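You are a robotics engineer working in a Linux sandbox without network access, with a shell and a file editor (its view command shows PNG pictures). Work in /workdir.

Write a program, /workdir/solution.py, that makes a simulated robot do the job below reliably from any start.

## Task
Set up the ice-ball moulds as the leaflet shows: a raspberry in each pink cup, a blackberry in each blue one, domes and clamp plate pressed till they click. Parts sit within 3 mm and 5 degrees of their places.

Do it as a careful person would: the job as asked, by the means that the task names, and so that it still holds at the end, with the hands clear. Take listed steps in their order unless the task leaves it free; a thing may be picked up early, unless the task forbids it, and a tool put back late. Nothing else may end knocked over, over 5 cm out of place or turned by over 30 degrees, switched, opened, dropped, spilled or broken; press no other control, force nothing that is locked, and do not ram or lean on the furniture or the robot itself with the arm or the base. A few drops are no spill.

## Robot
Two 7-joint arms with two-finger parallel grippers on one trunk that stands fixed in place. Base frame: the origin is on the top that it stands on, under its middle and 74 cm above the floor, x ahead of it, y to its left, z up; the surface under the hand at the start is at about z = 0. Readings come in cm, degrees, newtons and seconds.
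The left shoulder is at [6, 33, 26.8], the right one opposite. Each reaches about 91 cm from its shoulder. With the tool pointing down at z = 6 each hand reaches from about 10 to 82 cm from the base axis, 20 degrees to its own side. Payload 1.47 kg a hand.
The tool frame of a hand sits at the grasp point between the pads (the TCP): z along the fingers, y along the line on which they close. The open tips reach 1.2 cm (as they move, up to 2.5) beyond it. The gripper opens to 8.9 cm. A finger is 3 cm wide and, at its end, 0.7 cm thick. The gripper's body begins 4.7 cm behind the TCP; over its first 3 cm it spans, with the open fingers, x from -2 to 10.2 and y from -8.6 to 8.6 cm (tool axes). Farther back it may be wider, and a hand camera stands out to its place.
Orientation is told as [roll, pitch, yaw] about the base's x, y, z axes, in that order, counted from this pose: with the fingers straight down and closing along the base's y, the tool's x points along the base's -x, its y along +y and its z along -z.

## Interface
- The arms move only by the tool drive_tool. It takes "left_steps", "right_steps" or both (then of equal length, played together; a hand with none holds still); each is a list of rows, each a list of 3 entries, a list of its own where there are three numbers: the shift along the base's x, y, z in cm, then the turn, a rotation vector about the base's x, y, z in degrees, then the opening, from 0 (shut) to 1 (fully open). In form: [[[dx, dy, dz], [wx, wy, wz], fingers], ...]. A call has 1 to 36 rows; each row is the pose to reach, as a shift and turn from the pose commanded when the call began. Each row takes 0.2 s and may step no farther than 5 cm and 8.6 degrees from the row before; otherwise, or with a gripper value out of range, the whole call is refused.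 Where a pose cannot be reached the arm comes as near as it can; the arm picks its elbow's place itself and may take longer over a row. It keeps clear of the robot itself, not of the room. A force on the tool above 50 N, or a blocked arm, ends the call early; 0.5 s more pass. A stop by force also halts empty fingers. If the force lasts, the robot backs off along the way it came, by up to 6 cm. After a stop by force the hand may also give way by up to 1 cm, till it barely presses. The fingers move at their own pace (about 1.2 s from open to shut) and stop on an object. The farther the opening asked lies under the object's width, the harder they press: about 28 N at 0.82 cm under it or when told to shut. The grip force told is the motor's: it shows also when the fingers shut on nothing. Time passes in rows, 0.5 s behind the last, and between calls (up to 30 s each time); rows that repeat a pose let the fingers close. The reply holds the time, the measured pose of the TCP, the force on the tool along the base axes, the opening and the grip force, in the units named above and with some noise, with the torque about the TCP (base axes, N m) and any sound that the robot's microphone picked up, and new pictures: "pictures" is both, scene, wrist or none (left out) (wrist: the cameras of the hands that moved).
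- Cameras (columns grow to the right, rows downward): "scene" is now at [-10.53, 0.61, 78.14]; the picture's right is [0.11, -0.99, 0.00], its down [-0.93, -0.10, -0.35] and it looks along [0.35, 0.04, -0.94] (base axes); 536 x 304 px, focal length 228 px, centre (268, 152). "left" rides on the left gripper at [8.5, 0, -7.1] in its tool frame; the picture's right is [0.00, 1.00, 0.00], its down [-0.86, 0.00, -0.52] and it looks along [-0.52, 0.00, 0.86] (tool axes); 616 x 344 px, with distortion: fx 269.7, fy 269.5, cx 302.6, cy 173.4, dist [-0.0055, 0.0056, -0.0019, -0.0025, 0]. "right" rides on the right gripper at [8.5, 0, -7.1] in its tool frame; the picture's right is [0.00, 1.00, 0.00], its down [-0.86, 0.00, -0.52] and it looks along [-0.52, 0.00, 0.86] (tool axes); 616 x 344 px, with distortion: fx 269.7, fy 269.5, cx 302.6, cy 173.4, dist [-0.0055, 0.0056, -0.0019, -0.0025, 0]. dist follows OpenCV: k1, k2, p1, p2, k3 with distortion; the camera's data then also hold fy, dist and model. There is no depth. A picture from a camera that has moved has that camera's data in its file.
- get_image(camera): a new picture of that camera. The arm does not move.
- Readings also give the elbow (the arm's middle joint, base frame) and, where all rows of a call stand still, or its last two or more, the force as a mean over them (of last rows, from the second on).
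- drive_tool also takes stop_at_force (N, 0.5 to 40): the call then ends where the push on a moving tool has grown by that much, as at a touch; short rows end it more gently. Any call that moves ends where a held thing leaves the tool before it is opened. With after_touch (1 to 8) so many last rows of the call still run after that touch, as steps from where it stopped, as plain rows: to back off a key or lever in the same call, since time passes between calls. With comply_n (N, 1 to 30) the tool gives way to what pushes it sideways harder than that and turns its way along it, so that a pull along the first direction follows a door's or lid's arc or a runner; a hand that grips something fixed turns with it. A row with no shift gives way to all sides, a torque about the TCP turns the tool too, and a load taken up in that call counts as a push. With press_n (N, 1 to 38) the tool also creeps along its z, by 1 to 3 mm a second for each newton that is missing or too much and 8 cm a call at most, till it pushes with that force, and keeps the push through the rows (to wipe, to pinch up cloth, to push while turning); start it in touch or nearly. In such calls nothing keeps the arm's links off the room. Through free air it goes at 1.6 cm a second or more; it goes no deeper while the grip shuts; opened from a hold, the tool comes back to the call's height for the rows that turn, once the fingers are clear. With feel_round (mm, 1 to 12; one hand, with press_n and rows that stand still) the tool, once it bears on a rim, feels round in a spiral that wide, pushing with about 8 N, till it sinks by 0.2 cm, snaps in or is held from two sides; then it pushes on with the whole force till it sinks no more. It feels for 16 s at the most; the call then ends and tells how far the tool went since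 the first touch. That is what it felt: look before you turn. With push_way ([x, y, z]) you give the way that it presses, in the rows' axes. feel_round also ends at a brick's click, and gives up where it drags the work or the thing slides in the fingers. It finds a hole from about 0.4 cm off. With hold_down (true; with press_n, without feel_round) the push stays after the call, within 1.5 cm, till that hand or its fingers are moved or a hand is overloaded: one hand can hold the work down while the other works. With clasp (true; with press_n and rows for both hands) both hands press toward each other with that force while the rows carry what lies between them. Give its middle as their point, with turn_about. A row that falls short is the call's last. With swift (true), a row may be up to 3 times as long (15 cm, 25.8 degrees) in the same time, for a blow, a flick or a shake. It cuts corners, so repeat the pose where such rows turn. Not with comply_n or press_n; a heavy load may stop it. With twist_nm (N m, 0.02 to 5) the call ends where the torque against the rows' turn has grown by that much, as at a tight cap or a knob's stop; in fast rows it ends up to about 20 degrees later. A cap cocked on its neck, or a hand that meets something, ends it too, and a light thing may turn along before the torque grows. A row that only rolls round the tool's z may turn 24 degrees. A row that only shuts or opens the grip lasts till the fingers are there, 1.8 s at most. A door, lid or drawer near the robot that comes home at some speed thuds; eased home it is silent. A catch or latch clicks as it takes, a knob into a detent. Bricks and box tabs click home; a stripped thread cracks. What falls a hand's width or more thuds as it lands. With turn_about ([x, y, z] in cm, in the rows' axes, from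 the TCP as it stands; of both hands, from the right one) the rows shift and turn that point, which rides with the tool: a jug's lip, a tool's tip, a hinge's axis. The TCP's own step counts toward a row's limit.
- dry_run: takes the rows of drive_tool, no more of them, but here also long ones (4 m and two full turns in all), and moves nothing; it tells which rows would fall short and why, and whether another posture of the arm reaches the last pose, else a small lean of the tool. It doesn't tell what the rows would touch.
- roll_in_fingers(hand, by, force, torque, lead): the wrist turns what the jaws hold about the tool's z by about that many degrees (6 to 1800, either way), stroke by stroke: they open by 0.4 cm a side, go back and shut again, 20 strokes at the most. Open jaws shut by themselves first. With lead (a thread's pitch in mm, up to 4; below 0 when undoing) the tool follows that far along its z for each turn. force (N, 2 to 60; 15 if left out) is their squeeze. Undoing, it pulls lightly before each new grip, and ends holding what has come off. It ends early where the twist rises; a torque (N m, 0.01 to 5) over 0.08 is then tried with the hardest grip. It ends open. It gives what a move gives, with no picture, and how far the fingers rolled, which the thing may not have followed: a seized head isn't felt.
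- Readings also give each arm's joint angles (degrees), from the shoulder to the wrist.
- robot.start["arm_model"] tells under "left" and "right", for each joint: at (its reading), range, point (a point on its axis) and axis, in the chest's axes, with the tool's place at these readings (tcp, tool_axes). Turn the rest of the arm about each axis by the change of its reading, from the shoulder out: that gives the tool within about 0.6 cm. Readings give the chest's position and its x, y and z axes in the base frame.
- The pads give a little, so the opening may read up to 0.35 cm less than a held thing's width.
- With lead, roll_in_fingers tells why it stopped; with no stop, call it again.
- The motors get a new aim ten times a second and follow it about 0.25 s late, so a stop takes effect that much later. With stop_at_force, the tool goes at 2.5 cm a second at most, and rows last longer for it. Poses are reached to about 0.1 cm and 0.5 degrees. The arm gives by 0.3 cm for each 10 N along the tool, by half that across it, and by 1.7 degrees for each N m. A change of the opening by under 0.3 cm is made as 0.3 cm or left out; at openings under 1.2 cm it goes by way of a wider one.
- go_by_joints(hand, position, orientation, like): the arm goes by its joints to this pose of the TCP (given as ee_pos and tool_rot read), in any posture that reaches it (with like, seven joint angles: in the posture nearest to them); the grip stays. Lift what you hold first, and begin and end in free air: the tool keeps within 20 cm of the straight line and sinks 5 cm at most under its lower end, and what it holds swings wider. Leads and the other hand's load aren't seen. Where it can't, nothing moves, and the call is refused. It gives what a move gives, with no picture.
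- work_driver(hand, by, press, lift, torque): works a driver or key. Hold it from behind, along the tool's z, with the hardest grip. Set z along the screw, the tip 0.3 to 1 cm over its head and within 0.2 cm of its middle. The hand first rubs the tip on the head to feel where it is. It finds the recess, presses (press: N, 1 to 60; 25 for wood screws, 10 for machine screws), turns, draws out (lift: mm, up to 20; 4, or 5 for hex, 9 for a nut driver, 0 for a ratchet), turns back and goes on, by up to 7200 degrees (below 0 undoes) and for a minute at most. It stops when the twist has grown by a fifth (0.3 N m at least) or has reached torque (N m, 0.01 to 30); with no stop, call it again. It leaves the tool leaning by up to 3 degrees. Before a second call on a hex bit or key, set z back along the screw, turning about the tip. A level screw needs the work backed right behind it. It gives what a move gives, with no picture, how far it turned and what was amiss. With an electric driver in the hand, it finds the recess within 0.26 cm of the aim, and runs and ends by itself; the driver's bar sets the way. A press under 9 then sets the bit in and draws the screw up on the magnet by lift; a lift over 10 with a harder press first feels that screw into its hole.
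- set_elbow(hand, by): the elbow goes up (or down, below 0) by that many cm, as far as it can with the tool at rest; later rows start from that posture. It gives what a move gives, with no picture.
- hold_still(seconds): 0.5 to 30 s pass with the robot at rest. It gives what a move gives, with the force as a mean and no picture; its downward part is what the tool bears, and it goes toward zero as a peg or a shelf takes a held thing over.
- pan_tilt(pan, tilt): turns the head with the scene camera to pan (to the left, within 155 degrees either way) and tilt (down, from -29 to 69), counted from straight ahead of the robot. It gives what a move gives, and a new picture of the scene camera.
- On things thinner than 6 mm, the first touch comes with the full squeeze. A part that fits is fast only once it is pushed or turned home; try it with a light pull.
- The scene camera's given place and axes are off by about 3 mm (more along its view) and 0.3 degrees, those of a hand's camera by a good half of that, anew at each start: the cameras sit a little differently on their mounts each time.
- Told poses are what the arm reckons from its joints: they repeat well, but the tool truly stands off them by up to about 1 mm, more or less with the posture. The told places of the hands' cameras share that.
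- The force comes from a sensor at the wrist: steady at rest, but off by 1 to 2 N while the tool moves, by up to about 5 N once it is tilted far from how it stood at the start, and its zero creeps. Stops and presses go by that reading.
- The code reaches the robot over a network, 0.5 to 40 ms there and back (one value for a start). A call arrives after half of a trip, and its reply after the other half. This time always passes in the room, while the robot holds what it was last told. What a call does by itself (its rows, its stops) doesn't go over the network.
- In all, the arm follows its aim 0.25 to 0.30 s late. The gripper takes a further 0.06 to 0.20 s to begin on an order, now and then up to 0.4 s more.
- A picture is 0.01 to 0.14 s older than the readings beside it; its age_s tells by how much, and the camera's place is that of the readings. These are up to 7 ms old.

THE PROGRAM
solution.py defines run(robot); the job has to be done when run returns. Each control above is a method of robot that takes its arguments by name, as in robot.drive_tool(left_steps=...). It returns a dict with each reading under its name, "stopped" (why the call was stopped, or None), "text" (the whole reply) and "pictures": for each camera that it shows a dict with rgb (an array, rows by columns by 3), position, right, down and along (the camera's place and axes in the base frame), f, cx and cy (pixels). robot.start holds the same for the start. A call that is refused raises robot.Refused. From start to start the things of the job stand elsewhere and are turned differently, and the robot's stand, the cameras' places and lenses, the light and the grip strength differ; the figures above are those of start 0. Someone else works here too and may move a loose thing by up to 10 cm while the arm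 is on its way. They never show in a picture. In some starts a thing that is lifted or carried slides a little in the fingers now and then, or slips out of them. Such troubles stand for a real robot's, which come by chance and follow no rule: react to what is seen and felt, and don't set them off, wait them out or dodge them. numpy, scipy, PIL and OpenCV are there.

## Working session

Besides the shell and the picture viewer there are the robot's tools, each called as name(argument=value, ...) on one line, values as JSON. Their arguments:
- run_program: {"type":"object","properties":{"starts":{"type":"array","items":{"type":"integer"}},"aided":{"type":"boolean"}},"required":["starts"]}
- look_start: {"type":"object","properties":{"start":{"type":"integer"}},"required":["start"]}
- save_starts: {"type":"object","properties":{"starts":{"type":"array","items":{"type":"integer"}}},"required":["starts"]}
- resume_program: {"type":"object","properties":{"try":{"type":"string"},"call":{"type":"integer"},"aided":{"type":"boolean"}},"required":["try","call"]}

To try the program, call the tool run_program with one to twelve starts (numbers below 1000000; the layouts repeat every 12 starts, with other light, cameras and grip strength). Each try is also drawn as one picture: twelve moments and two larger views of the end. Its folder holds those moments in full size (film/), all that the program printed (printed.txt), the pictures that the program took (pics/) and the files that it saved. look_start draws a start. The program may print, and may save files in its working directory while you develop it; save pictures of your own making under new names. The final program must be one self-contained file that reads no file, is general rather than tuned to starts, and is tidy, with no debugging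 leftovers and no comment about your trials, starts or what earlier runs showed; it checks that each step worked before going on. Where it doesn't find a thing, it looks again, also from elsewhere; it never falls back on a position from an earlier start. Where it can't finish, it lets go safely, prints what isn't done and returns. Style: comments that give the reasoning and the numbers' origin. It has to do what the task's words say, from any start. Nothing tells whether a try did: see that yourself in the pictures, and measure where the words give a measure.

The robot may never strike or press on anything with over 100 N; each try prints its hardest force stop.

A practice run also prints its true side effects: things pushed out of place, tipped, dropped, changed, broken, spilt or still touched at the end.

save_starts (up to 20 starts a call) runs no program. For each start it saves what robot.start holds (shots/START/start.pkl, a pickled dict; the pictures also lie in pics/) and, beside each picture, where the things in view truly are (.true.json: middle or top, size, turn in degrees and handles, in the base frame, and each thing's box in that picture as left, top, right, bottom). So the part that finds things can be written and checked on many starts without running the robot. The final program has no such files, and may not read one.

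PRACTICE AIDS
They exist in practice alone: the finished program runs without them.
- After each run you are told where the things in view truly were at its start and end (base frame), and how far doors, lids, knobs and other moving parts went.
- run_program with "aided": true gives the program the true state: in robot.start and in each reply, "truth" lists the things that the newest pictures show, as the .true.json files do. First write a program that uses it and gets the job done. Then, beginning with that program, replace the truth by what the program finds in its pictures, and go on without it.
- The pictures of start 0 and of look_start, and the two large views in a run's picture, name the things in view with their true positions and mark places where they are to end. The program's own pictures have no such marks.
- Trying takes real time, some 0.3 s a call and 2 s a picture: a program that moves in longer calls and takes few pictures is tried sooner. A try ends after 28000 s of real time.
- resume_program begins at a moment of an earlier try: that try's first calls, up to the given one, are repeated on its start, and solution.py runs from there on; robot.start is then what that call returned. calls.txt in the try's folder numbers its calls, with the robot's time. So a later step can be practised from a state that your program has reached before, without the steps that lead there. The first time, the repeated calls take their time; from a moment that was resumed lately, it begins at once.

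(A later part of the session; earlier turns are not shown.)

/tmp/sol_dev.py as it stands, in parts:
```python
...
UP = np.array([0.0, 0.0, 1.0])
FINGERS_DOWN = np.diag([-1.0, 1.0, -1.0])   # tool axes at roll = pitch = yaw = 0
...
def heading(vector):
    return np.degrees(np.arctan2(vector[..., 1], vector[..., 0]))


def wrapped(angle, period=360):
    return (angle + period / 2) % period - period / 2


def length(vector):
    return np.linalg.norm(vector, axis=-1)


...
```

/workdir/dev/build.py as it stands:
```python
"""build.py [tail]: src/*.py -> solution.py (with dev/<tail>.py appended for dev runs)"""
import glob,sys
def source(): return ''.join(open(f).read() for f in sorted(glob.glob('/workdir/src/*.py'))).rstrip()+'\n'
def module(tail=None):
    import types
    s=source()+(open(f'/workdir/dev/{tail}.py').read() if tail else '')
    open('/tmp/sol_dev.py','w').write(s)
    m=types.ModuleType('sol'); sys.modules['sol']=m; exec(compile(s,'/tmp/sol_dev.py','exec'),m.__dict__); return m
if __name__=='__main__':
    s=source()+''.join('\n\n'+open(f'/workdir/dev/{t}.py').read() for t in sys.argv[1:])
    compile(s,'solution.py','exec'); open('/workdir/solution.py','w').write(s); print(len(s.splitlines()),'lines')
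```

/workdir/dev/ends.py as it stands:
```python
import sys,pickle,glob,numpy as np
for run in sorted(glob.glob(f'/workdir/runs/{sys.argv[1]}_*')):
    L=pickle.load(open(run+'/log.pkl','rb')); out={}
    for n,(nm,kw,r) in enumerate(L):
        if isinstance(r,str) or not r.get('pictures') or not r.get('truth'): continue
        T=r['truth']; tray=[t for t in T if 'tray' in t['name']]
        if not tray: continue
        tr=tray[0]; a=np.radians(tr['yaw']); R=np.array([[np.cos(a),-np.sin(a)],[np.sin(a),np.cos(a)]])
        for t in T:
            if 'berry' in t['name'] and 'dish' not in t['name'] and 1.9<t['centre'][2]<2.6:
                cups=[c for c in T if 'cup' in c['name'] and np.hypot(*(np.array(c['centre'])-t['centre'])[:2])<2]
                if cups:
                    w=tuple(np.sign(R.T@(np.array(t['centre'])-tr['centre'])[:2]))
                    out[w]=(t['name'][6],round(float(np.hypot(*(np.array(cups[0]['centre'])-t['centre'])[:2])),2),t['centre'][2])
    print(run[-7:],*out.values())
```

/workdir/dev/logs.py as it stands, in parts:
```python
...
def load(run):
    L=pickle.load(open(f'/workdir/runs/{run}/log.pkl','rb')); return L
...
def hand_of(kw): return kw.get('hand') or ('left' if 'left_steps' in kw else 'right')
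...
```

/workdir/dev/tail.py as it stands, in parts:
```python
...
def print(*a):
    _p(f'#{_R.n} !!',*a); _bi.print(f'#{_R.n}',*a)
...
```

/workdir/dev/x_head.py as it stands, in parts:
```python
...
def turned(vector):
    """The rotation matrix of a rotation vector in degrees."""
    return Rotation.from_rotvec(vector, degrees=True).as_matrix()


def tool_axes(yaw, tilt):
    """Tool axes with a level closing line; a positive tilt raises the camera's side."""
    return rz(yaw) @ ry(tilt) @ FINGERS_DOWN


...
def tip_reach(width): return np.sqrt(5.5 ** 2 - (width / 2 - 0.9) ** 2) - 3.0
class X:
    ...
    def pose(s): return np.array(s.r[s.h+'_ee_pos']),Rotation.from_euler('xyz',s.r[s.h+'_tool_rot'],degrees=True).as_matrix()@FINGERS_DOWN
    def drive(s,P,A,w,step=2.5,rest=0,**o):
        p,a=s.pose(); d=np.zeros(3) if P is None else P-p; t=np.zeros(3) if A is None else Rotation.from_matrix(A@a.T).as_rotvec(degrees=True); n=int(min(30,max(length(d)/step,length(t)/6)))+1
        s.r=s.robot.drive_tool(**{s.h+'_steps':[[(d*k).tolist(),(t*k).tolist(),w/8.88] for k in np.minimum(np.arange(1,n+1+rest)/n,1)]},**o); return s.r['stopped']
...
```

View /workdir/runs/035_start45/film.png

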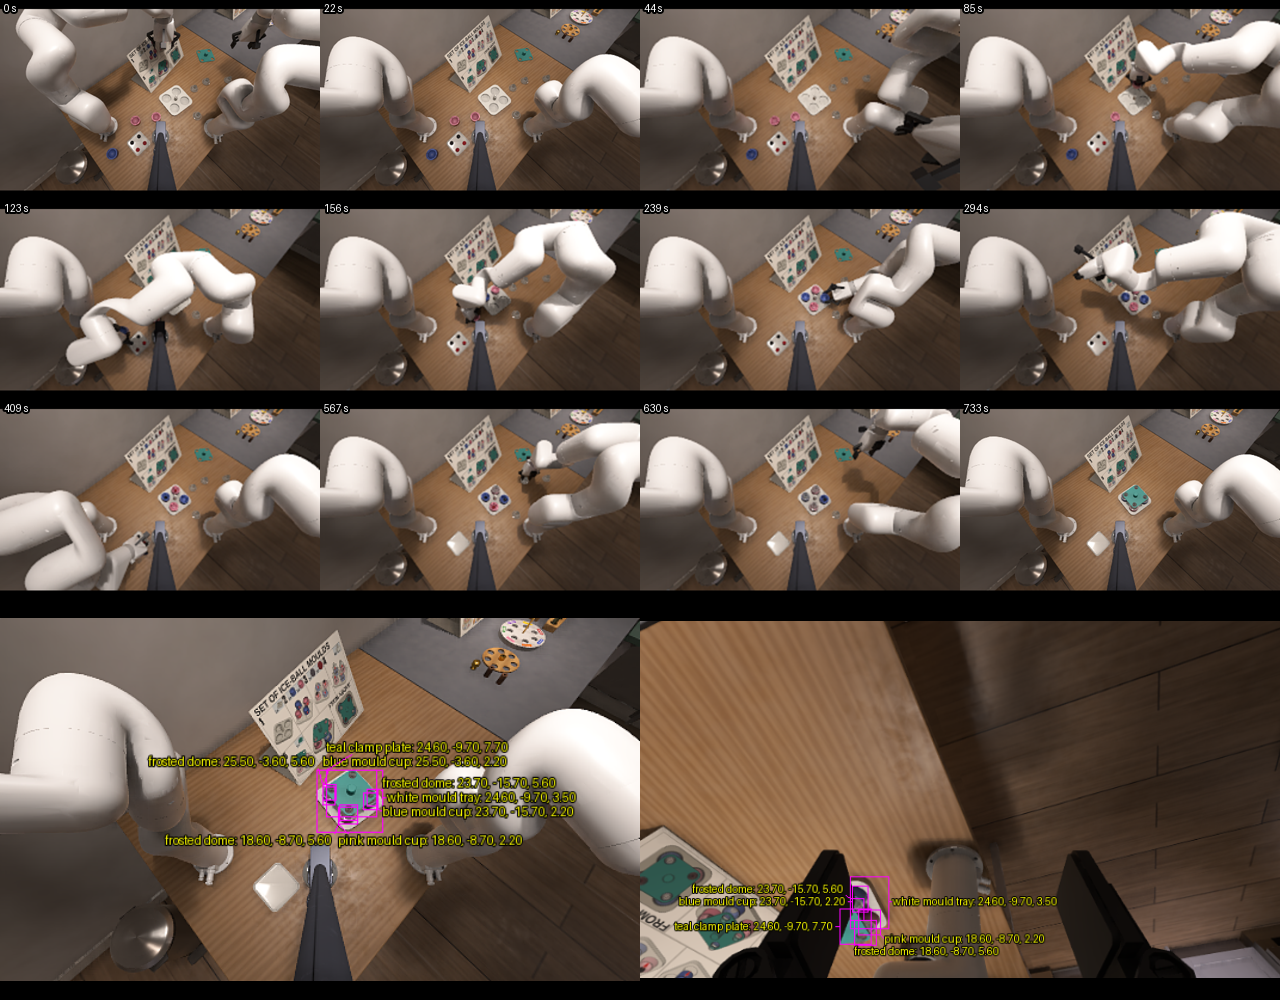

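```bash
cd /workdir; cat dev/x_head.py; echo ------; tail -42 runs/033_start19/solution.py; echo -----; python3 dev/ends.py 035; grep -n "===" runs/035_start46/detail.txt | sed -n 4,9p; grep -A14 "=== raspberry" runs/035_start46/detail.txt | head -18 | cut -c1-170; grep -c REFUSED runs/035_start46/detail.txt
```

```text
"""Sets up the ice-ball moulds in the leaflet's order: cups, berries, domes, clamp plate.

The head and hand cameras first map the table.  Each part is then looked at from close by, picked
up, measured in the fingers, set down by sight and touch, and checked.  Long moves are planned in
joint space, since the robot itself does not keep clear of the room.

Lengths are in cm, angles in degrees, forces in N; places are in the base frame.
"""
from contextlib import suppress
from dataclasses import dataclass, field

import cv2
import numpy as np
from scipy.ndimage import map_coordinates, maximum_filter
from scipy.optimize import least_squares
from scipy.spatial.transform import Rotation

HANDS = ('left', 'right')
UP = np.array([0.0, 0.0, 1.0])
FINGERS_DOWN = np.diag([-1.0, 1.0, -1.0])   # tool axes at roll = pitch = yaw = 0
FULL_WIDTH = 8.88                           # the gripper's width at opening 1


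class Trouble(Exception):
    """A step did not go as planned; the text says what was seen or felt."""


class Blocked(Trouble):
    """The work cannot be done from this side, but may be from another."""


class Misfit(Blocked):
    """The part does not go in as it is held; it has to be put back and taken anew."""


class NotFound(Trouble):
    """A search of the whole table did not find what is needed."""


def rz(angle):
    """Rotation matrices about z, for one angle or an array of them."""
    c, s = np.cos(np.radians(angle)), np.sin(np.radians(angle))
    o = np.zeros_like(c)
    return np.stack([c, -s, o, s, c, o, o, o, o + 1], -1).reshape(np.shape(c) + (3, 3))


def ry(angle):
    """Rotation matrices about y, for one angle or an array of them."""
    c, s = np.cos(np.radians(angle)), np.sin(np.radians(angle))
    o = np.zeros_like(c)
    return np.stack([c, o, s, o, o + 1, o, -s, o, c], -1).reshape(np.shape(c) + (3, 3))


def turned(vector):
    """The rotation matrix of a rotation vector in degrees."""
    return Rotation.from_rotvec(vector, degrees=True).as_matrix()


def tool_axes(yaw, tilt):
    """Tool axes with a level closing line; a positive tilt raises the camera's side."""
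    return rz(yaw) @ ry(tilt) @ FINGERS_DOWN


def heading(vector):
    return np.degrees(np.arctan2(vector[..., 1], vector[..., 0]))


def wrapped(angle, period=360):
    return (angle + period / 2) % period - period / 2


def length(vector):
    return np.linalg.norm(vector, axis=-1)


def ramp(value, zero, one):
    """0 at `zero`, 1 at `one`, linear between and level outside: a soft threshold."""
    return np.clip((value - zero) / (one - zero), 0, 1)


def lattice(*ranges):
    """All combinations of the given values, one in each row."""
    return np.stack(np.meshgrid(*ranges, indexing='ij'), -1).reshape(-1, len(ranges))


def circle(radius, z, count=48):
    return rz(np.arange(count) * 360 / count) @ np.array([radius, 0, z])


def tip_reach(width): return np.sqrt(5.5 ** 2 - (width / 2 - 0.9) ** 2) - 3.0
class X:
    def __init__(s,robot):
        s.robot=robot; s.r=robot.start; s.h=min(HANDS,key=lambda h:s.r[h+'_ee_pos'][2])
    def pose(s): return np.array(s.r[s.h+'_ee_pos']),Rotation.from_euler('xyz',s.r[s.h+'_tool_rot'],degrees=True).as_matrix()@FINGERS_DOWN
    def drive(s,P,A,w,step=2.5,rest=0,**o):
        p,a=s.pose(); d=np.zeros(3) if P is None else P-p; t=np.zeros(3) if A is None else Rotation.from_matrix(A@a.T).as_rotvec(degrees=True); n=int(min(30,max(length(d)/step,length(t)/6)))+1
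        s.r=s.robot.drive_tool(**{s.h+'_steps':[[(d*k).tolist(),(t*k).tolist(),w/8.88] for k in np.minimum(np.arange(1,n+1+rest)/n,1)]},**o); return s.r['stopped']
    def near(s,name,P):
        return min([t for t in s.r['truth'] if name in t['name'] and 'dish' not in t['name']],key=lambda t:length((t['centre']-P)[:2]))
    def close(s):
        for w in np.arange(2.21,1.8,-.05):
            s.drive(None,None,2.7,rest=1); s.drive(None,None,w,rest=3); f=[s.r[s.h+'_finger_force']]
            if .35<f[0]<=1.2:
                for _ in range(3): s.drive(None,None,w); f.append(s.r[s.h+'_finger_force'])
            if f[0]>1.2 or f[0]>.35 and np.mean(f)>.7: return w,np.mean(f)
        return w,0
------
def lattice(*ranges):
    """All combinations of the given values, one in each row."""
    return np.stack(np.meshgrid(*ranges, indexing='ij'), -1).reshape(-1, len(ranges))


def circle(radius, z, count=48):
    return rz(np.arange(count) * 360 / count) @ np.array([radius, 0, z])


def tip_reach(width): return np.sqrt(5.5 ** 2 - (width / 2 - 0.9) ** 2) - 3.0
class X:
    def __init__(s,robot):
        s.robot=robot; s.r=robot.start; s.h=min(HANDS,key=lambda h:s.r[h+'_ee_pos'][2])
    def pose(s): return np.array(s.r[s.h+'_ee_pos']),Rotation.from_euler('xyz',s.r[s.h+'_tool_rot'],degrees=True).as_matrix()@FINGERS_DOWN
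    def drive(s,P,A,w,step=2.5,rest=0,**o):
        p,a=s.pose(); d=np.zeros(3) if P is None else P-p; t=np.zeros(3) if A is None else Rotation.from_matrix(A@a.T).as_rotvec(degrees=True); n=int(min(30,max(length(d)/step,length(t)/6)))+1
        s.r=s.robot.drive_tool(**{s.h+'_steps':[[(d*k).tolist(),(t*k).tolist(),w/8.88] for k in np.minimum(np.arange(1,n+1+rest)/n,1)]},**o); return s.r['stopped']
    def near(s,name,P):
        return min([t for t in s.r['truth'] if name in t['name'] and 'dish' not in t['name']],key=lambda t:length((t['centre']-P)[:2]))
    def close(s):
        for w in np.arange(2.21,1.8,-.05):
            s.drive(None,None,2.7,rest=1); s.drive(None,None,w,rest=3); f=[s.r[s.h+'_finger_force']]
            if .35<f[0]<=1.2:
                for _ in range(3): s.drive(None,None,w); f.append(s.r[s.h+'_finger_force'])
            if f[0]>1.2 or f[0]>.35 and np.mean(f)>.7: return w,np.mean(f)
        return w,0
def run(robot):
    x=X(robot); P,A=x.pose(); x.drive(None,None,3.7,pictures='wrist'); A=tool_axes(heading(A[:,1])-90,0)
    F=np.array([np.cross(A[:,1],UP),A[:,1]]); R=tip_reach(2.16)
    todo=[t for t in x.r['truth'] if 'berry' in t['name'] and 'dish' not in t['name']]; homes=[np.array([xx,10.,0]) for xx in(20,26,32,38)]
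    plan=[(h,gap,tips) for h in (.3,.6,.9,1.2,1.5) for gap,tips in((.35,.5),(.85,.5),(.35,.3),(3,.5))]
    b=todo.pop(); home=homes.pop()
    for k,(h,gap,tips) in enumerate(plan):
        c=np.array(b['centre']); G=c+(R-tips)*UP
        x.drive(np.r_[G[:2],9],A,3.7); x.drive(G,A,3.7,step=1,rest=1); w,f=x.close()
        x.drive(G+4*UP,A,w); T=home+(1.15+h+R-tips)*UP; x.drive(np.r_[T[:2],8],A,w); x.drive(T,A,w,rest=2,pictures='wrist')
        b0=x.near('berry',T)
        x.drive(None,None,w+gap,rest=3); x.drive(None,None,5,rest=1); x.drive(np.r_[T[:2],10],A,5,pictures='wrist'); b=x.near('berry',T)
        print(h,gap,tips,f'w {w:.2f} f {f:.1f} yaw {wrapped(b0["yaw"]-heading(A[:,1]),45):.0f}','z',b0['centre'][2],'tilt',b0['tilt'],'->',b['tilt'],'moved',np.round(F@(np.array(b['centre'])-b0['centre']),1))
        if b['tilt']>5:
            if not todo: return
            b=todo.pop(); home=homes.pop()
-----
start36 ('r', 0.1, 2.3) ('b', 0.14, 2.3) ('r', 0.0, 2.3) ('b', 0.0, 2.3)
start37 ('r', 0.1, 2.3) ('b', 0.1, 2.3) ('r', 0.1, 2.3) ('b', 0.1, 2.3)
start38 ('r', 0.0, 2.3) ('b', 0.0, 2.3) ('r', 0.36, 2.2) ('b', 0.1, 2.3)
start39 ('r', 0.0, 2.3) ('b', 0.0, 2.3) ('r', 0.2, 2.2) ('b', 0.14, 2.3)
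start40 ('r', 0.1, 2.3) ('b', 0.14, 2.3) ('r', 0.0, 2.3) ('b', 0.3, 2.2)
start41 ('r', 0.1, 2.3) ('b', 0.36, 2.2) ('r', 0.0, 2.3) ('b', 0.0, 2.3)
start42 ('r', 0.0, 2.3) ('b', 0.0, 2.3) ('r', 0.1, 2.3) ('b', 0.1, 2.3)
start43 ('r', 0.0, 2.3) ('b', 0.0, 2.3) ('r', 0.14, 2.2) ('b', 0.14, 2.3)
start44 ('r', 0.0, 2.3) ('b', 0.1, 2.3) ('r', 0.32, 2.2) ('b', 0.1, 2.3)
start45 ('r', 0.1, 2.3) ('b', 0.0, 2.3) ('r', 0.14, 2.3) ('b', 0.22, 2.4)
start46 ('r', 0.1, 2.3) ('b', 0.0, 2.3) ('r', 0.32, 2.2) ('b', 0.1, 2.3)
start47 ('r', 0.0, 2.3) ('b', 0.1, 2.3) ('r', 0.0, 2.3) ('b', 0.6, 2.4)
52:#67 t=124 === blue cup [ 4.3 -4.3  0.4]
65:#86 t=160 === raspberry [4.3 4.3 1.1]
77:#125 t=217 === blackberry [-4.3  4.3  1.1]
89:#166 t=279 === raspberry [-4.3 -4.3  1.1]
101:#203 t=334 === blackberry [ 4.3 -4.3  1.1]
114:#243 t=394 === dome [4.3 4.3 3.3]
#86 t=160 === raspberry [4.3 4.3 1.1]
  #86 choose left [23.6 27.4  0.4] score 0.86 cost 4.1 tilt 30 [ 60.   5.   4. 142. 157. -59. -24.] err [ 0.07  0.07 -0.05]
     #92 fit raspberry 0.97 s12 d[0.03 0.01 0.  ] err [ 0.08  0.09 -0.05]
     #95 fit raspberry 0.65 s19 d[-0.04  0.03  0.  ] err [ 0.03  0.12 -0.05]
     #108 closed ask 2.01 2.04 2.3 True
     #115 fit tray 0.89 s11 d[0.01 0.04 0.  ] dyaw -0.1 err [ 0.06 -0.05  0.05] yaw 0.1
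     #115 inhand true-believed (tool) [ 0.01  0.09 -0.03] tilt 0
     #118 fit tray 0.80 s13 d[-0.    0.01  0.  ] dyaw 0.1 err [ 0.05 -0.04  0.05] yaw 0.2
     #118 inhand true-believed (tool) [-0.09  0.09 -0.09] tilt 0
     #120 gentle raspberry False over -0.51
     #125 seated raspberry True shown 1.00 colour 1.00
     #125 fit tray 0.82 s11 d[-0.01  0.    0.  ] dyaw 0.0 err [ 0.04 -0.04  0.05] yaw 0.2
#125 t=217 === blackberry [-4.3  4.3  1.1]
  #125 choose right [28.8 27.5  0.4] score 0.94 cost 0.8 tilt 30 [ 63.  16.   6. 126.  10.   8. -16.] err [ 0.08  0.   -0.05]
     #131 fit blackberry 0.97 s12 d[0.01 0.03 0.  ] err [-0.03 -0.06 -0.05]
--
#166 t=279 === raspberry [-4.3 -4.3  1.1]
  #166 choose right [23.6 22.2  0.4] score 0.87 cost 1.9 tilt 30 [  24.   43.   44.   88.    1.   66. -104.] err [ 0.03  0.09 -0.05]
0
```

```bash
cd /workdir; cat > dev/q8.py <<'EOF'
"""berry toppling against grip yaw, width, force, aim"""
exec(open('dev/logs.py').read().split("if __name__=='__main__' and len")[0])
import glob,re
rows=[]
for run in sorted(g for a in sys.argv[1:] for g in glob.glob(f'runs/{a}_*')):
    L=load(run[5:]); D=open(run+'/detail.txt').read()
    for i,m in enumerate(re.finditer(r'#(\d+) seated (\w+berry) (\w+) shown (\S+) colour (\S+)',D)):
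        n=int(m[1]); k=max(i for i in range(n) if not isinstance(L[i][2],str) and L[i][2].get('pictures'))
        h=hand_of(L[n][1]); c=re.findall(r'closed ask (\S+) (\S+) (\S+)',D[:m.start()])[-1]
        def near(r,P,name): 
            c=[t for t in r['truth'] if name in t['name'] and 'dish' not in t['name']]
            return min(c,key=lambda t:np.hypot(*(np.array(t['centre'])-P)[:2]))
        try: P=np.array(L[n][2][h+'_ee_pos']); A=Rotation.from_euler('xyz',L[k][2][h+'_tool_rot'],degrees=True).as_matrix()@FINGERS_DOWN; P=P+2.5*A[:,2]; b0=near(L[k][2],P,'berry'); b1=near(L[n][2],P,'berry'); cup=near(L[n][2],P,'cup')
        except ValueError: continue
        t=np.degrees(np.arcsin(A[2,0]))
        if t<25 or b0['tilt']>20: continue
        rel=[j for j in range(k,n) if 'stop_at_force' in L[j][1]][-1]; P0=np.array(L[k][2][h+'_ee_pos']); P1=np.array(L[rel][2][h+'_ee_pos'])
        F=np.array([np.cross(A[:,1],UP),A[:,1]])[:,:2]; d=F@(np.array(b0['centre'])+P1-P0-cup['centre'])[:2]
        rows.append((b1['tilt']>5,abs(wrapped(b0['yaw']-heading(A[:,1]),45)),float(c[1]),float(c[2]),*d,length(d),b0['centre'][2]+P1[2]-P0[2]-2.27,t,i,abs(wrapped(b0['yaw']-cup['yaw'],45))))
R=np.array(rows); np.set_printoptions(suppress=True,linewidth=150,precision=2)
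print('topple yaw w F dx dy d fall tilt idx'); print(R[R[:,0]==1]); print('upright mean',R[R[:,0]==0].mean(0),'sd',R[R[:,0]==0].std(0))
for name,col,bins in (('yaw',1,(0,3,8,15,23)),('w',2,(1.9,2.08,2.14,2.19,2.3)),('F',3,(0,1,1.5,2,5)),('d',6,(0,.06,.1,.15,.2,1)),('dx',4,(-1,-.1,-.03,.03,.1,1)),('fall',7,(0,1.05,1.12,1.2,2)),('idx',9,(0,1,2,3,9))):
    print(name,*[f"{a}-{b}: {int(R[(R[:,col]>=a)&(R[:,col]<b),0].sum())}/{((R[:,col]>=a)&(R[:,col]<b)).sum()}" for a,b in zip(bins,bins[1:])],sep=' | ')
EOF
python3 dev/q8.py 034 035
```

```text
Traceback (most recent call last):
  File "/workdir/dev/q8.py", line 17, in <module>
    rel=[j for j in range(k,n) if 'stop_at_force' in L[j][1]][-1]; P0=np.array(L[k][2][h+'_ee_pos']); P1=np.array(L[rel][2][h+'_ee_pos'])
        ~~~~~~~~~~~~~~~~~~~~~~~~~~~~~~~~~~~~~~~~~~~~~~~~~~~~~^^^^
IndexError: list index out of range
```

```bash
cd /workdir; sed -i "s/        if t<25 or b0\['tilt'\]>20: continue/        if t<25 or b0['tilt']>20 or not [j for j in range(k,n) if 'stop_at_force' in L[j][1]]: continue/" dev/q8.py; python3 dev/q8.py 034 035
```

```text
topple yaw w F dx dy d fall tilt idx
[[ 1.   17.95  1.99  1.5   0.05 -0.07  0.08  1.09 44.9   2.   16.  ]
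 [ 1.   14.44  2.09  1.3   0.02  0.06  0.06  1.11 45.1   1.   13.  ]
 [ 1.   21.5   1.99  1.5  -0.11  0.09  0.14  1.12 30.    0.   13.  ]
 [ 1.    1.59  2.16  1.9  -0.16  0.05  0.17  1.11 44.8   3.   14.  ]
 [ 1.   12.34  2.13  1.5  -0.05  0.15  0.16  1.02 45.3   0.   17.  ]
 [ 1.   22.31  2.03  1.2  -0.04 -0.29  0.29  1.06 45.    3.    8.  ]
 [ 1.   20.95  2.04  1.1   0.11 -0.05  0.12  1.07 30.4   2.   20.  ]
 [ 1.    2.9   2.15  1.1   0.01  0.06  0.06  1.17 29.8   2.    6.  ]
 [ 1.   20.05  2.03  1.8   0.02  0.02  0.03  1.12 30.2   3.    5.  ]
 [ 1.   15.05  2.11  0.9  -0.16 -0.05  0.17  1.04 30.1   1.    7.  ]
 [ 1.   20.35  2.    2.    0.07  0.13  0.15  1.09 29.9   2.    3.  ]
 [ 1.   20.8   1.99  1.8  -0.01  0.09  0.09  1.12 30.4   2.    2.  ]
 [ 1.   20.7   2.03  1.3   0.06 -0.17  0.18  1.02 30.2   3.   16.  ]
 [ 1.   21.8   1.99  1.   -0.01 -0.09  0.09  1.06 30.1   2.    9.  ]
 [ 1.   22.45  2.    1.4  -0.03  0.12  0.12  0.99 29.9   3.    8.  ]]
upright mean [ 0.   10.22  2.1   1.3  -0.01 -0.    0.11  1.09 33.9   1.43 11.19] sd [0.   6.06 0.06 0.35 0.1  0.08 0.06 0.16 6.51 1.23 6.63]
yaw | 0-3: 2/14 | 3-8: 0/16 | 8-15: 2/24 | 15-23: 11/30
w | 1.9-2.08: 10/29 | 2.08-2.14: 3/33 | 2.14-2.19: 2/21 | 2.19-2.3: 0/1
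F | 0-1: 1/13 | 1-1.5: 7/38 | 1.5-2: 6/31 | 2-5: 1/2
d | 0-0.06: 1/17 | 0.06-0.1: 5/22 | 0.1-0.15: 4/24 | 0.15-0.2: 4/17 | 0.2-1: 1/4
dx | -1--0.1: 3/14 | -0.1--0.03: 2/22 | -0.03-0.03: 6/21 | 0.03-0.1: 3/18 | 0.1-1: 1/9
fall | 0-1.05: 4/27 | 1.05-1.12: 9/39 | 1.12-1.2: 2/17 | 1.2-2: 0/0
idx | 0-1: 2/22 | 1-2: 2/21 | 2-3: 6/19 | 3-9: 5/22
```

```bash
cd /workdir
cp solution.py dev/sol_035_tail.py
cat dev/x_head.py > solution.py; cat >> solution.py <<'EOF'
def grip(c,yaw,tilt,tips):
    A=tool_axes(yaw,tilt); aside=-np.clip(tilt/27,-1.5,1.5); hgt=tips+(1.5-abs(aside))*np.sin(np.radians(tilt))
    return c+hgt*UP-aside*A[:,0]-tip_reach(2.1)*A[:,2],A
def close(s):
    for w in np.arange(2.21,1.4,-.05):
        s.drive(None,None,2.7,rest=1); s.drive(None,None,w,rest=3); f=[s.r[s.h+'_finger_force']]
        if .35<f[0]<=1.2:
            for _ in range(3): s.drive(None,None,w); f.append(s.r[s.h+'_finger_force'])
        if f[0]>1.2 or f[0]>.35 and np.mean(f)>.7: return w,np.mean(f)
    return w,0
def run(robot):
    x=X(robot); P,A=x.pose(); x.drive(None,None,3.7,pictures='wrist'); yaw0=heading(A[:,1])-90
    todo=[t for t in x.r['truth'] if 'berry' in t['name'] and 'dish' not in t['name']]
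    for b in todo:
      for tilt,tips in ((30,.9),(40,1.1),(30,1.1),(40,1.3),(30,1.3),(40,1.5)):
        c=np.r_[b['centre'][:2],.4]; G,A=grip(c,yaw0,tilt,tips)
        x.drive(G+5*UP,A,3.7); x.drive(G,A,3.7,step=1,rest=1); w,f=close(x); w0=x.r[x.h+'_gripper_width']
        x.drive(G+5*UP,A,w,step=1.5,pictures='wrist'); b0=x.near('berry',c)
        for k in range(3): x.drive(G+(4,4,9),turned([25,0,0])@A,w,step=4); x.drive(G+5*UP,A,w,step=4)
        x.drive(None,None,w,rest=25,pictures='wrist'); b1=x.near('berry',c); f1=x.r[x.h+'_finger_force']
        x.drive(G+(6.6-b1['centre'][2]+.05)*UP if b1['centre'][2]>4 else G,A,w,step=1,rest=2)
        x.drive(None,None,3.7,rest=2); x.drive(G+5*UP,A,3.7,pictures='wrist'); b=x.near('berry',c)
        print(tilt,tips,f'ask {w:.2f} w {w0} f {f:.1f}/{f1} yaw {wrapped(b0["yaw"]-heading(A[:,1]),45):.0f}','z',b0['centre'][2],b1['centre'][2],'tilt',b0['tilt'],b1['tilt'],'->',b['tilt'])
        if b['tilt']>5: break
EOF
sed -n 125,134p runs/035_start46/calls.txt | cut -c1-120
```

```text
125 217.4 s drive_tool
126 221.3 s go_by_joints
127 224.2 s go_by_joints
128 225.8 s drive_tool
129 227.8 s go_by_joints
130 229.8 s go_by_joints
131 230.6 s drive_tool
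132 231.6 s drive_tool
133 236.6 s drive_tool
134 237.3 s drive_tool
```

resume_program(try="035_start46", call=131, aided=true)

```text
start 46: the program ran to its end; ended at 1454 s after 749 calls; force stops 2, the hardest at 62 N; side effects: im berry1 broken; picture: runs/036_start46/film.png
truly, at the start (base frame, cm): white mould tray middle [32.2, -14.8, 3.5], turned 88.0 degrees; pink mould cup middle [29.0, 1.0, 1.8], turned 139.0 degrees; large raspberry middle [23.5, 27.3, 1.6], turned -89.0 degrees; pink mould cup middle [17.6, 4.9, 1.8], turned -122.0 degrees; large raspberry middle [23.6, 22.1, 1.6], turned -39.0 degrees; blue mould cup middle [43.1, 17.0, 1.8], turned -92.0 degrees; large blackberry middle [28.8, 22.3, 1.6], turned 11.0 degrees; blue mould cup middle [13.0, 16.0, 1.8], turned -164.0 degrees; large blackberry middle [28.7, 27.5, 1.6], turned 61.0 degrees; frosted dome middle [15.7, -21.4, 2.3], turned 19.0 degrees; frosted dome middle [44.4, -31.6, 2.3], turned 3.0 degrees; frosted dome middle [30.0, -41.5, 2.3], turned -103.0 degrees; frosted dome middle [26.2, -29.7, 2.3], turned -59.0 degrees; teal clamp plate middle [25.9, -56.5, 1.7], turned 74.0 degrees; leaflet middle [62.6, -18.8, 13.3], turned -101.0 degrees
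truly, at the end (base frame, cm): white mould tray middle [32.2, -14.6, 3.5], turned 89.0 degrees; pink mould cup middle [35.8, -18.5, 3.1], turned 150.0 degrees; pink mould cup middle [28.0, -10.1, 2.2], turned 72.0 degrees; large raspberry middle [23.9, 21.6, 1.6], turned -37.0 degrees; blue mould cup middle [36.6, -10.5, 2.2], turned -93.0 degrees; large blackberry middle [28.9, 21.8, 1.6], turned 10.0 degrees; blue mould cup middle [27.8, -18.8, 2.2], turned 149.0 degrees; large blackberry middle [29.4, 28.5, 1.6], turned 74.0 degrees; frosted dome middle [15.7, -21.4, 2.3], turned 19.0 degrees; frosted dome middle [44.4, -31.6, 2.3], turned 3.0 degrees; frosted dome middle [26.2, -29.7, 2.3], turned -59.0 degrees; teal clamp plate middle [25.9, -56.5, 1.7], turned 74.0 degrees; square berry dish middle [26.2, 24.8, 0.5], turned -89.0 degrees
30 0.9 ask 1.41 w 1.41 f 0.0/0.1 yaw 9 z 2.3 2.3 tilt 0 0 -> 3
40 1.1 ask 2.21 w 2.73 f 8.5/0.1 yaw 10 z 2.6 2.6 tilt 10 10 -> 4
30 1.1 ask 1.41 w 1.47 f 1.7/0.0 yaw 0 z 2.1 2.1 tilt 4 4 -> 4
40 1.3 ask 1.41 w 1.41 f 0.0/0.1 yaw 2 z 2.1 2.1 tilt 4 4 -> 6
30 0.9 ask 1.91 w 1.95 f 0.8/0.8 yaw -22 z 6.6 6.6 tilt 0 1 -> 0
40 1.1 ask 1.91 w 1.95 f 1.8/1.2 yaw -22 z 6.6 6.5 tilt 0 0 -> 0
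30 1.1 ask 1.96 w 1.95 f 0.9/1.2 yaw 22 z 6.6 6.6 tilt 0 0 -> 0
40 1.3 ask 1.86 w 1.91 f 1.6/1.4 yaw 22 z 6.5 6.5 tilt 0 0 -> 0
30 1.3 ask 1.91 w 1.91 f 0.9/0.9 yaw -22 z 6.6 6.7 tilt 0 0 -> 0
40 1.5 ask 1.66 w 1.72 f 2.0/1.1 yaw -22 z 6.5 6.5 tilt 0 0 -> 0
30 0.9 ask 1.91 w 1.99 f 1.5/1.3 yaw -19 z 6.6 6.7 tilt 0 0 -> 0
40 1.1 ask 1.91 w 1.95 f 1.2/1.6 yaw -20 z 6.5 6.4 tilt 0 0 -> 0
30 1.1 ask 1.96 w 1.95 f 1.3/0.3 yaw -21 z 6.5 6.5 tilt 0 0 -> 0
40 1.3 ask 1.91 w 1.91 f 0.9/0.9 yaw -20 z 6.4 6.5 tilt 0 0 -> 0
30 1.3 ask 1.91 w 1.91 f 0.9/0.3 yaw -21 z 6.6 6.5 tilt 1 1 -> 0
40 1.5 ask 1.76 w 1.85 f 1.3/1.4 yaw -21 z 6.7 6.6 tilt 0 1 -> 0
30 0.9 ask 1.96 w 2.04 f 1.7/0.8 yaw -15 z 6.4 6.5 tilt 0 0 -> 0
40 1.1 ask 1.91 w 1.95 f 1.1/1.1 yaw -17 z 6.6 6.5 tilt 0 0 -> 0
30 1.1 ask 1.91 w 1.95 f 1.5/1.5 yaw -17 z 6.6 6.6 tilt 0 0 -> 0
40 1.3 ask 1.91 w 1.95 f 1.7/1.5 yaw -18 z 6.7 6.6 tilt 0 0 -> 0
30 1.3 ask 1.41 w 1.45 f 0.0/0.1 yaw -5 z 1.6 1.6 tilt 0 0 -> 0
40 1.5 ask 1.41 w 1.36 f 0.0/0.2 yaw -2 z 1.6 1.6 tilt 0 0 -> 0
```

```bash
cd /workdir; python3 dev/build.py tail
python3 - <<'EOF'
import glob,re,numpy as np
for pat in ('024','034','035'):
    S={}
    for run in sorted(glob.glob(f'/workdir/runs/{pat}_*')):
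        kind=None; first=True
        for l in open(run+'/detail.txt'):
            m=re.search(r'=== (\D+) \[',l)
            if m: kind=m[1].split()[-1][-5:]; first=True
            m=re.search(r'#(\d+) inhand.*\[(.*)\] tilt (\d+)',l)
            if m:
                v=np.array(m[2].split(),float); S.setdefault(kind,[]).append((run[-2:],m[1],v,int(m[3]),first)); first=False
    for k,R in S.items():
        print(pat,k,sum(r[4] for r in R),' '.join(f"{r[0]}#{r[1]}{r[2].round(1)}t{r[3]}" for r in R if (np.linalg.norm(r[2])>.24 or r[3]>2) and (k=='berry' or r[4]))[:700])
EOF
```

```text
1911 lines
024 cup 47 23#62[ 0.2 -0.  -0. ]t6
024 dome 44 15#304[ 0.2 -0.1 -0.3]t0 18#297[-0.2  0.  -0.2]t0 21#323[-0.2 -0.   0.2]t0 23#320[-0.   0.  -0.3]t0
024 plate 11 
034 cup 48 26#84[-0.1  0.1  0.1]t3 28#64[ 0.4  0.  -0.1]t1 29#28[0.4 0.  0.2]t0 35#19[-0.3  0.   0.1]t0
034 berry 48 25#171[-0.1 -0.2 -0.1]t0 25#174[-0.2 -0.2 -0.1]t0 26#253[-0.3 -0.   0.5]t94 26#256[-0.2 -0.1  0.5]t94
034 dome 48 
034 plate 12 
035 cup 48 37#84[ 0.5 -0.  -0.1]t5
035 berry 48 37#221[ 0.6 -0.  -1.2]t5 37#224[ 0.6  0.  -1.2]t5
035 dome 48 36#298[ 0.2 -0.   0.6]t2
035 plate 12 
```

```bash
cd /workdir; awk '/^#1[5-9][0-9] t=.*===/{p=1} p{print} /#231 seated/{exit}' runs/035_start37/detail.txt | tail -14 | cut -c1-170; python3 dev/logs.py 035_start37 show 196 231 | cut -c1-170 | awk 'NR<4 || NR>14'; python3 - <<'EOF'
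import pickle
L=pickle.load(open('/workdir/runs/035_start37/log.pkl','rb'))
for n in range(196,232):
    r=L[n][2]
    if not isinstance(r,str) and r.get('pictures'): print(n,[(t['centre'],t['tilt']) for t in r['truth'] if 'raspb' in t['name']])
EOF
```

```text
#194 t=353 === raspberry [-4.3 -4.3  1.1]
  #194 choose left [ 5.5 16.8  0.4] score 0.83 cost 3.5 tilt 30 [128.   7.   6. 140. 162. -61. -19.] err [ 0.06 -0.06 -0.05]
  #195 route 5
  #196 route 3
     #203 fit raspberry 0.97 s11 d[0.03 0.02 0.  ] err [ 0.03 -0.02 -0.05]
     #206 fit raspberry 0.61 s18 d[-0.11 -0.05  0.  ] err [-0.09 -0.07 -0.05]
     #212 closed ask 2.11 2.12 1.7 True
  #213 route 4
     #221 fit tray 0.84 s11 d[-0.01 -0.06  0.  ] dyaw 0.5 err [ 0.04 -0.05  0.05] yaw -0.0
     #221 inhand true-believed (tool) [ 0.57 -0.01 -1.2 ] tilt 5
     #224 fit tray 0.67 s13 d[-0.01  0.04  0.  ] dyaw 0.1 err [ 0.03 -0.01  0.05] yaw 0.0
     #224 inhand true-believed (tool) [ 0.55  0.01 -1.21] tilt 5
     #226 gentle raspberry False over -0.45
     #231 seated raspberry True shown 1.00 colour 1.00
196 go_by l t359.1  {} -> [-1.05, -6.48, 34.29] F [0.5, -0.1, 0.4] w 3.76 0.1  
197 go_by l t361.1  {} -> [-5.8, -15.12, 42.01] F [1.5, -0.9, 0.0] w 3.76 0.1  
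198 go_by l t362.3  {} -> [0.8, -15.62, 42.28] F [1.1, -0.7, 0.4] w 3.76 0.1  
210 drive l t380.6 rows 4 d[0. 0. 0.] ask 2.16 {} -> [5.17, 16.82, 3.91] F [-0.2, 0.1, -0.3] w 2.16 0.3  
211 drive l t381.8 rows 2 d[0. 0. 0.] ask 2.70 {} -> [5.17, 16.83, 3.91] F [-0.3, 0.1, -0.1] w 2.69 0.1  
212 drive l t383.4 rows 4 d[0. 0. 0.] ask 2.11 {} -> [5.17, 16.82, 3.9] F [-0.2, 0.1, -0.1] w 2.12 1.7  
213 drive l t385.5 rows 8 d[-5.26 -1.44  9.32] ask 2.11 {} -> [-0.11, 15.43, 13.27] F [0.2, -0.1, -0.4] w 2.12 1.7  
214 go_by l t388.1  {} -> [3.05, 14.06, 38.1] F [0.0, 0.4, -0.6] w 2.12 1.2  
215 go_by l t390.3  {} -> [0.71, -9.7, 70.97] F [1.3, -1.3, -0.6] w 2.12 1.3  
216 go_by l t391.6  {} -> [0.26, -13.68, 74.83] F [1.5, -1.4, -0.8] w 2.12 1.8  
217 go_by l t392.5  {} -> [0.16, -15.1, 75.75] F [1.8, -1.3, -0.9] w 2.12 1.7  
218 go_by l t395.5  {} -> [25.19, -1.29, 45.89] F [0.8, -0.7, 0.5] w 2.12 1.3  
219 go_by l t397.1  {} -> [28.84, -9.99, 12.73] F [0.9, -0.6, 0.6] w 2.12 1.1  
220 drive l t397.8 rows 1 d[0. 0. 0.] ask 2.11 {'pictures': 'wrist'} -> [28.86, -10.0, 12.78] F [0.9, -0.6, 0.3] w 2.12 0.3  
221 drive l t398.7 rows 1 d[0. 0. 0.] ask 2.11 {} -> [28.86, -9.98, 12.82] F [0.9, -0.5, 0.3] w 2.12 1.0  
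222 drive l t399.4 rows 1 d[-0.03 -0.16  0.  ] ask 2.11 {} -> [28.74, -10.24, 12.79] F [0.9, -0.5, 0.7] w 2.12 0.5  
223 drive l t402.2 rows 11 d[ 0.09  0.1  -5.29] ask 2.11 {'stop_at_force': 4.0} -> [28.94, -10.11, 7.51] F [1.0, -0.7, 0.6] w 2.12 0.2  
224 drive l t403.0 rows 1 d[0. 0. 0.] ask 2.11 {'pictures': 'wrist'} -> [28.94, -10.1, 7.53] F [1.0, -0.5, 0.7] w 2.12 0.9  
225 drive l t403.8 rows 1 d[-0.12 -0.01 -0.03] ask 2.11 {'stop_at_force': 4.0} -> [28.84, -10.12, 7.53] F [0.9, -0.8, 0.3] w 2.12 0.8  
226 drive l t407.0 rows 13 d[-0.02  0.01 -1.83] ask 2.11 {'stop_at_force': 4.0} -> [28.75, -10.15, 5.65] F [0.7, -0.4, 0.9] w 2.12 0.8  
227 drive l t408.1 rows 3 d[0. 0. 0.] ask 2.47 {} -> [28.76, -10.14, 5.66] F [0.9, 0.3, 1.1] w 2.44 0.0  
228 drive l t409.9 rows 2 d[0. 0. 0.] ask 2.17 {} -> [28.75, -10.15, 5.66] F [0.7, -0.6, 0.8] w 2.16 0.1  
229 drive l t411.4 rows 5 d[-0.01 -0.09  7.13] ask 2.17 {} -> [28.7, -10.18, 12.81] F [1.0, -1.0, 0.4] w 2.16 0.0  
230 drive l t413.2 rows 1 d[0. 0. 0.] ask 8.88 {} -> [28.73, -10.17, 12.79] F [1.0, -0.9, 0.3] w 8.88 0.1  
231 drive l t413.9 rows 1 d[0. 0. 0.] ask 8.88 {'pictures': 'wrist'} -> [28.73, -10.17, 12.79] F [1.0, -0.9, 0.3] w 8.88 0.2  
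203 [([5.4, 16.9, 1.6], 0), ([40.7, -9.8, 2.3], 0)]
206 [([5.4, 16.9, 1.6], 0), ([40.7, -9.8, 2.3], 0)]
220 [([28.7, -10.0, 11.8], 5), ([40.7, -9.8, 2.3], 0)]
224 [([28.8, -10.1, 6.5], 5), ([40.7, -9.8, 2.3], 0)]
231 [([28.6, -10.1, 2.3], 0), ([40.7, -9.8, 2.3], 0)]
```

```bash
cd /workdir; f(){ grep -B$3 -A$4 -m1 -- "#$2 !!" runs/035_start$1/detail.txt | cut -c1-170; echo; }; f 38 235 3 3; f 42 26 2 3; f 41 238 3 2; f 44 102 3 2; f 43 91 12 14; grep -h FEEL runs/035_*/detail.txt | cut -c1-150; python3 - <<'EOF'
import pickle,numpy as np
for s in (37,40,43):
    L=pickle.load(open(f'/workdir/runs/035_start{s}/log.pkl','rb')); last=None
    for n,(nm,kw,r) in enumerate(L):
        if isinstance(r,str) or not r.get('pictures'): continue
        t=[t for t in r.get('truth',[]) if 'tray' in t['name']]
        if t:
            p=np.r_[t[0]['centre'][:2],t[0]['yaw']/10]
            if last is not None and np.abs(p-last[1]).max()>.15: print(s,last[0],n,(p-last[1]).round(2))
            last=n,p
EOF
```

```text
     #232 fit tray 0.57 s9 d[-0.12  0.08  0.  ] dyaw 0.1 err [-0.15  0.03  0.05] yaw 0.3
     #232 fit dome 0.90 s12 d[ 0.01 -0.02  0.  ] err [-0.08  0.    0.  ]
     #235 fit dome 0.45 s18 d[ 0.7  -0.69  0.  ] err [-5.07 -1.69  0.  ]
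#235 !! dome: the dome is not between the fingers
  #237 choose right [ 40.6 -20.    0. ] score 0.82 cost 0.8 tilt 0 [ 21. -13.  -0. 145.  -0.  48.  96.] err [-0.05  0.07  0.  ]
     #240 fit tray 0.75 s6 d[0.19 0.19 0.  ] dyaw -0.3 err [0.04 0.22 0.05] yaw -0.0
     #240 fit dome 0.82 s12 d[ 0.11 -0.05  0.  ] err [0.06 0.03 0.  ]

     #23 fit pink cup 0.46 s12 d[ 0.44 -0.02  0.  ] err [0.32 0.06 0.  ]
     #26 fit pink cup 0.56 s19 d[-0.5   0.01  0.  ] err [-0.18  0.07  0.  ]
#26 !! pink cup: the pink cup is not between the fingers
  #28 choose left [54.6 32.1  0. ] score 0.86 cost 1.1 tilt -15 [ 13.   9.  -4. 125. -20.  47. -82.] err [0.32 0.06 0.  ]
     #31 fit pink cup 0.72 s12 d[-0.01 -0.02  0.  ] err [-0.05  0.07  0.  ]
     #34 fit pink cup 0.49 s20 d[0.05 0.14 0.  ] err [-0.    0.22  0.  ]

  #234 choose right [14.5 14.1  0.4] score 0.70 cost 1.0 tilt 30 [ 53. -13.  34. 160.  23.   1. -10.] err [-15.02  24.34  -0.65] TILT 64
     #238 fit tray 0.72 s7 d[ 0.18 -0.03  0.  ] dyaw 1.3 err [ 0.15 -0.04  0.05] yaw 1.4
     #238 fit blackberry 0.81 s12 d[ 0.01 -0.01  0.  ] err [-0.02  0.03 -0.05]
#238 !! blackberry: there is no room for the hand at the blackberry
  #238 choose right [14.5 14.1  0.4] score 0.79 cost 1.9 tilt 30 [  21.   28.   46.  109.    8.   64. -118.] err [-0.02  0.03 -0.05]
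     #242 fit tray 0.74 s7 d[ 0.07 -0.11  0.  ] dyaw -0.0 err [ 0.04 -0.12  0.05] yaw 0.1

  #99 choose left [51.7 45.9  0.4] score 0.90 cost 1.9 tilt 30 [-14. -12.  -1. 162.   3.   0.  -4.] err [ 0.19  0.01 -0.05]
     #102 fit tray 0.76 s7 d[-0.09 -0.14  0.  ] dyaw 0.1 err [-0.08 -0.14  0.05] yaw -0.7
     #102 fit raspberry 0.92 s11 d[ 0.02 -0.03  0.  ] err [ 0.09 -0.07 -0.05]
#102 !! raspberry: there is no room for the hand at the raspberry
  #102 choose left [55.3 49.5  0.4] score 0.91 cost 3.1 tilt 30 [ 49.  22. -54. 121. -18.  45. 100.] err [ 0.1  -0.09 -0.05]
     #107 fit tray 0.17 s11 d[ 1.87 -1.68  0.  ] dyaw 4.6 

   #78 drive  [25.42, -2.08, 5.22] F [0.0, -0.2, -0.6] w 5.72 stopped=stopped in row 8 (right hand): touch; the 
     #78 gentle pink cup True over 1.07
   #79 drive 8 [24.86, -2.56, 4.44] F [-0.4, 1.5, 1.6] w 5.72 FEEL [-0.55, -0.51, -0.11]
     #83 seated pink cup True shown 1.00 colour 0.91
     #83 fit tray 0.65 s11 d[-0.62 -0.57  0.  ] dyaw -1.4 err [-0.02  0.03  0.05] yaw 0.6
#83 t=182 === blue cup [ 4.3 -4.3  0.4]
  #83 choose right [ 2.6 20.1  0. ] score 0.87 cost 1.2 tilt 15 [ 88.   8.   3. 129.  14.  31. -40.] err [-0.82 -0.31  0.  ]
     #86 fit tray 0.37 s7 d[ 1.57 -0.3   0.  ] dyaw 9.6 err [ 0.83 25.66  0.05] yaw 13.3
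     #86 fit blue cup 0.82 s12 d[0.01 0.   0.  ] err [-0.03  0.06  0.  ]
     #89 fit blue cup 0.73 s19 d[ 0.07 -0.03  0.  ] err [0.03 0.04 0.  ]
     #90 closed ask 4.86 5.8 22.9 True
   #91 drive  [4.64, 18.33, 13.07] F [-0.1, -0.1, -0.4] w 4.88 stopped=stopped in row 7 (right hand): the held thing left the tool
#91 !! blue cup: the blue cup is not in the fingers
     #93 seated blue cup False shown 0.00 colour 0.00
  #93 choose right [ 2.8 16.3  0. ] score 0.86 cost 1.3 tilt -15 [ 83.   6.   4. 130.  21.  40. 102.] err [ 0.03 -0.09  0.  ]
     #97 fit blue cup 0.72 s12 d[-0.07  0.05  0.  ] err [-0.04 -0.04  0.  ]
     #100 fit blue cup 0.53 s20 d[-0.15  0.08  0.  ] err [-0.19  0.04  0.  ]
     #101 closed ask 4.86 5.72 27.7 True
   #105 REFUSED go_by_joints it found no way there; nothing moved
     #108 fit tray 0.66 s11 d[-0.07 -0.01  0.  ] dyaw -0.1 err [-0.1   0.02  0.05] yaw 0.5
     #108 inhand true-believed (tool) [-0.05 -0.06  0.01] tilt 0
     #111 fit tray 0.56 s14 d[ 0.05 -0.04  0.  ] dyaw 0.0 err [-0.04 -0.03  0.05] yaw 0.6
     #111 inhand true-believed (tool) [-0.05  0.05  0.03] tilt 0
   #113 drive  [22.68, -10.87, 4.19] F [-0.8, -0.4, 0.2] w 5.72 stopped=stopped in row 16 (right hand): touch; the
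     #113 gentle blue cup True over -0.00
     #117 seated blue cup True shown 1.00 colour 1.00
     #117 fit tray 0.60 s11 d[-0.03  0.08  0.  ] dyaw -0.2 err [-0.07  0.05  0.05] yaw 0.4

   #304 drive 8 [14.8, 13.65, 9.31] F [-0.6, -0.1, 1.7] w 2.11 stopped=stopped in row 3 (right hand): it sank and bears again, or is held from two sid
   #90 drive 8 [29.17, -9.99, 4.15] F [-7.9, 4.7, 10.7] w 5.8 FEEL [0.54, 0.81, -0.23]
   #64 drive 8 [23.82, 20.99, 4.18] F [-2.1, -8.0, 8.7] w 5.79 FEEL [-0.9, 0.43, -0.02]
   #53 drive 8 [33.78, -3.82, 3.82] F [-5.8, -5.0, 8.8] w 5.76 FEEL [-0.26, 0.62, -0.01]
   #79 drive 8 [24.86, -2.56, 4.44] F [-0.4, 1.5, 1.6] w 5.72 FEEL [-0.55, -0.51, -0.11]
   #94 drive 8 [18.51, -8.84, 4.14] F [-2.1, -6.6, 9.3] w 5.77 FEEL [-0.28, -0.03, -0.03]
37 87 94 [ 0.1  0.2 -0.4]
40 61 68 [-0.8  0.4 -0.1]
43 50 57 [-0.4  0.4 -0.2]
43 76 83 [-0.6 -0.6 -0.2]
```

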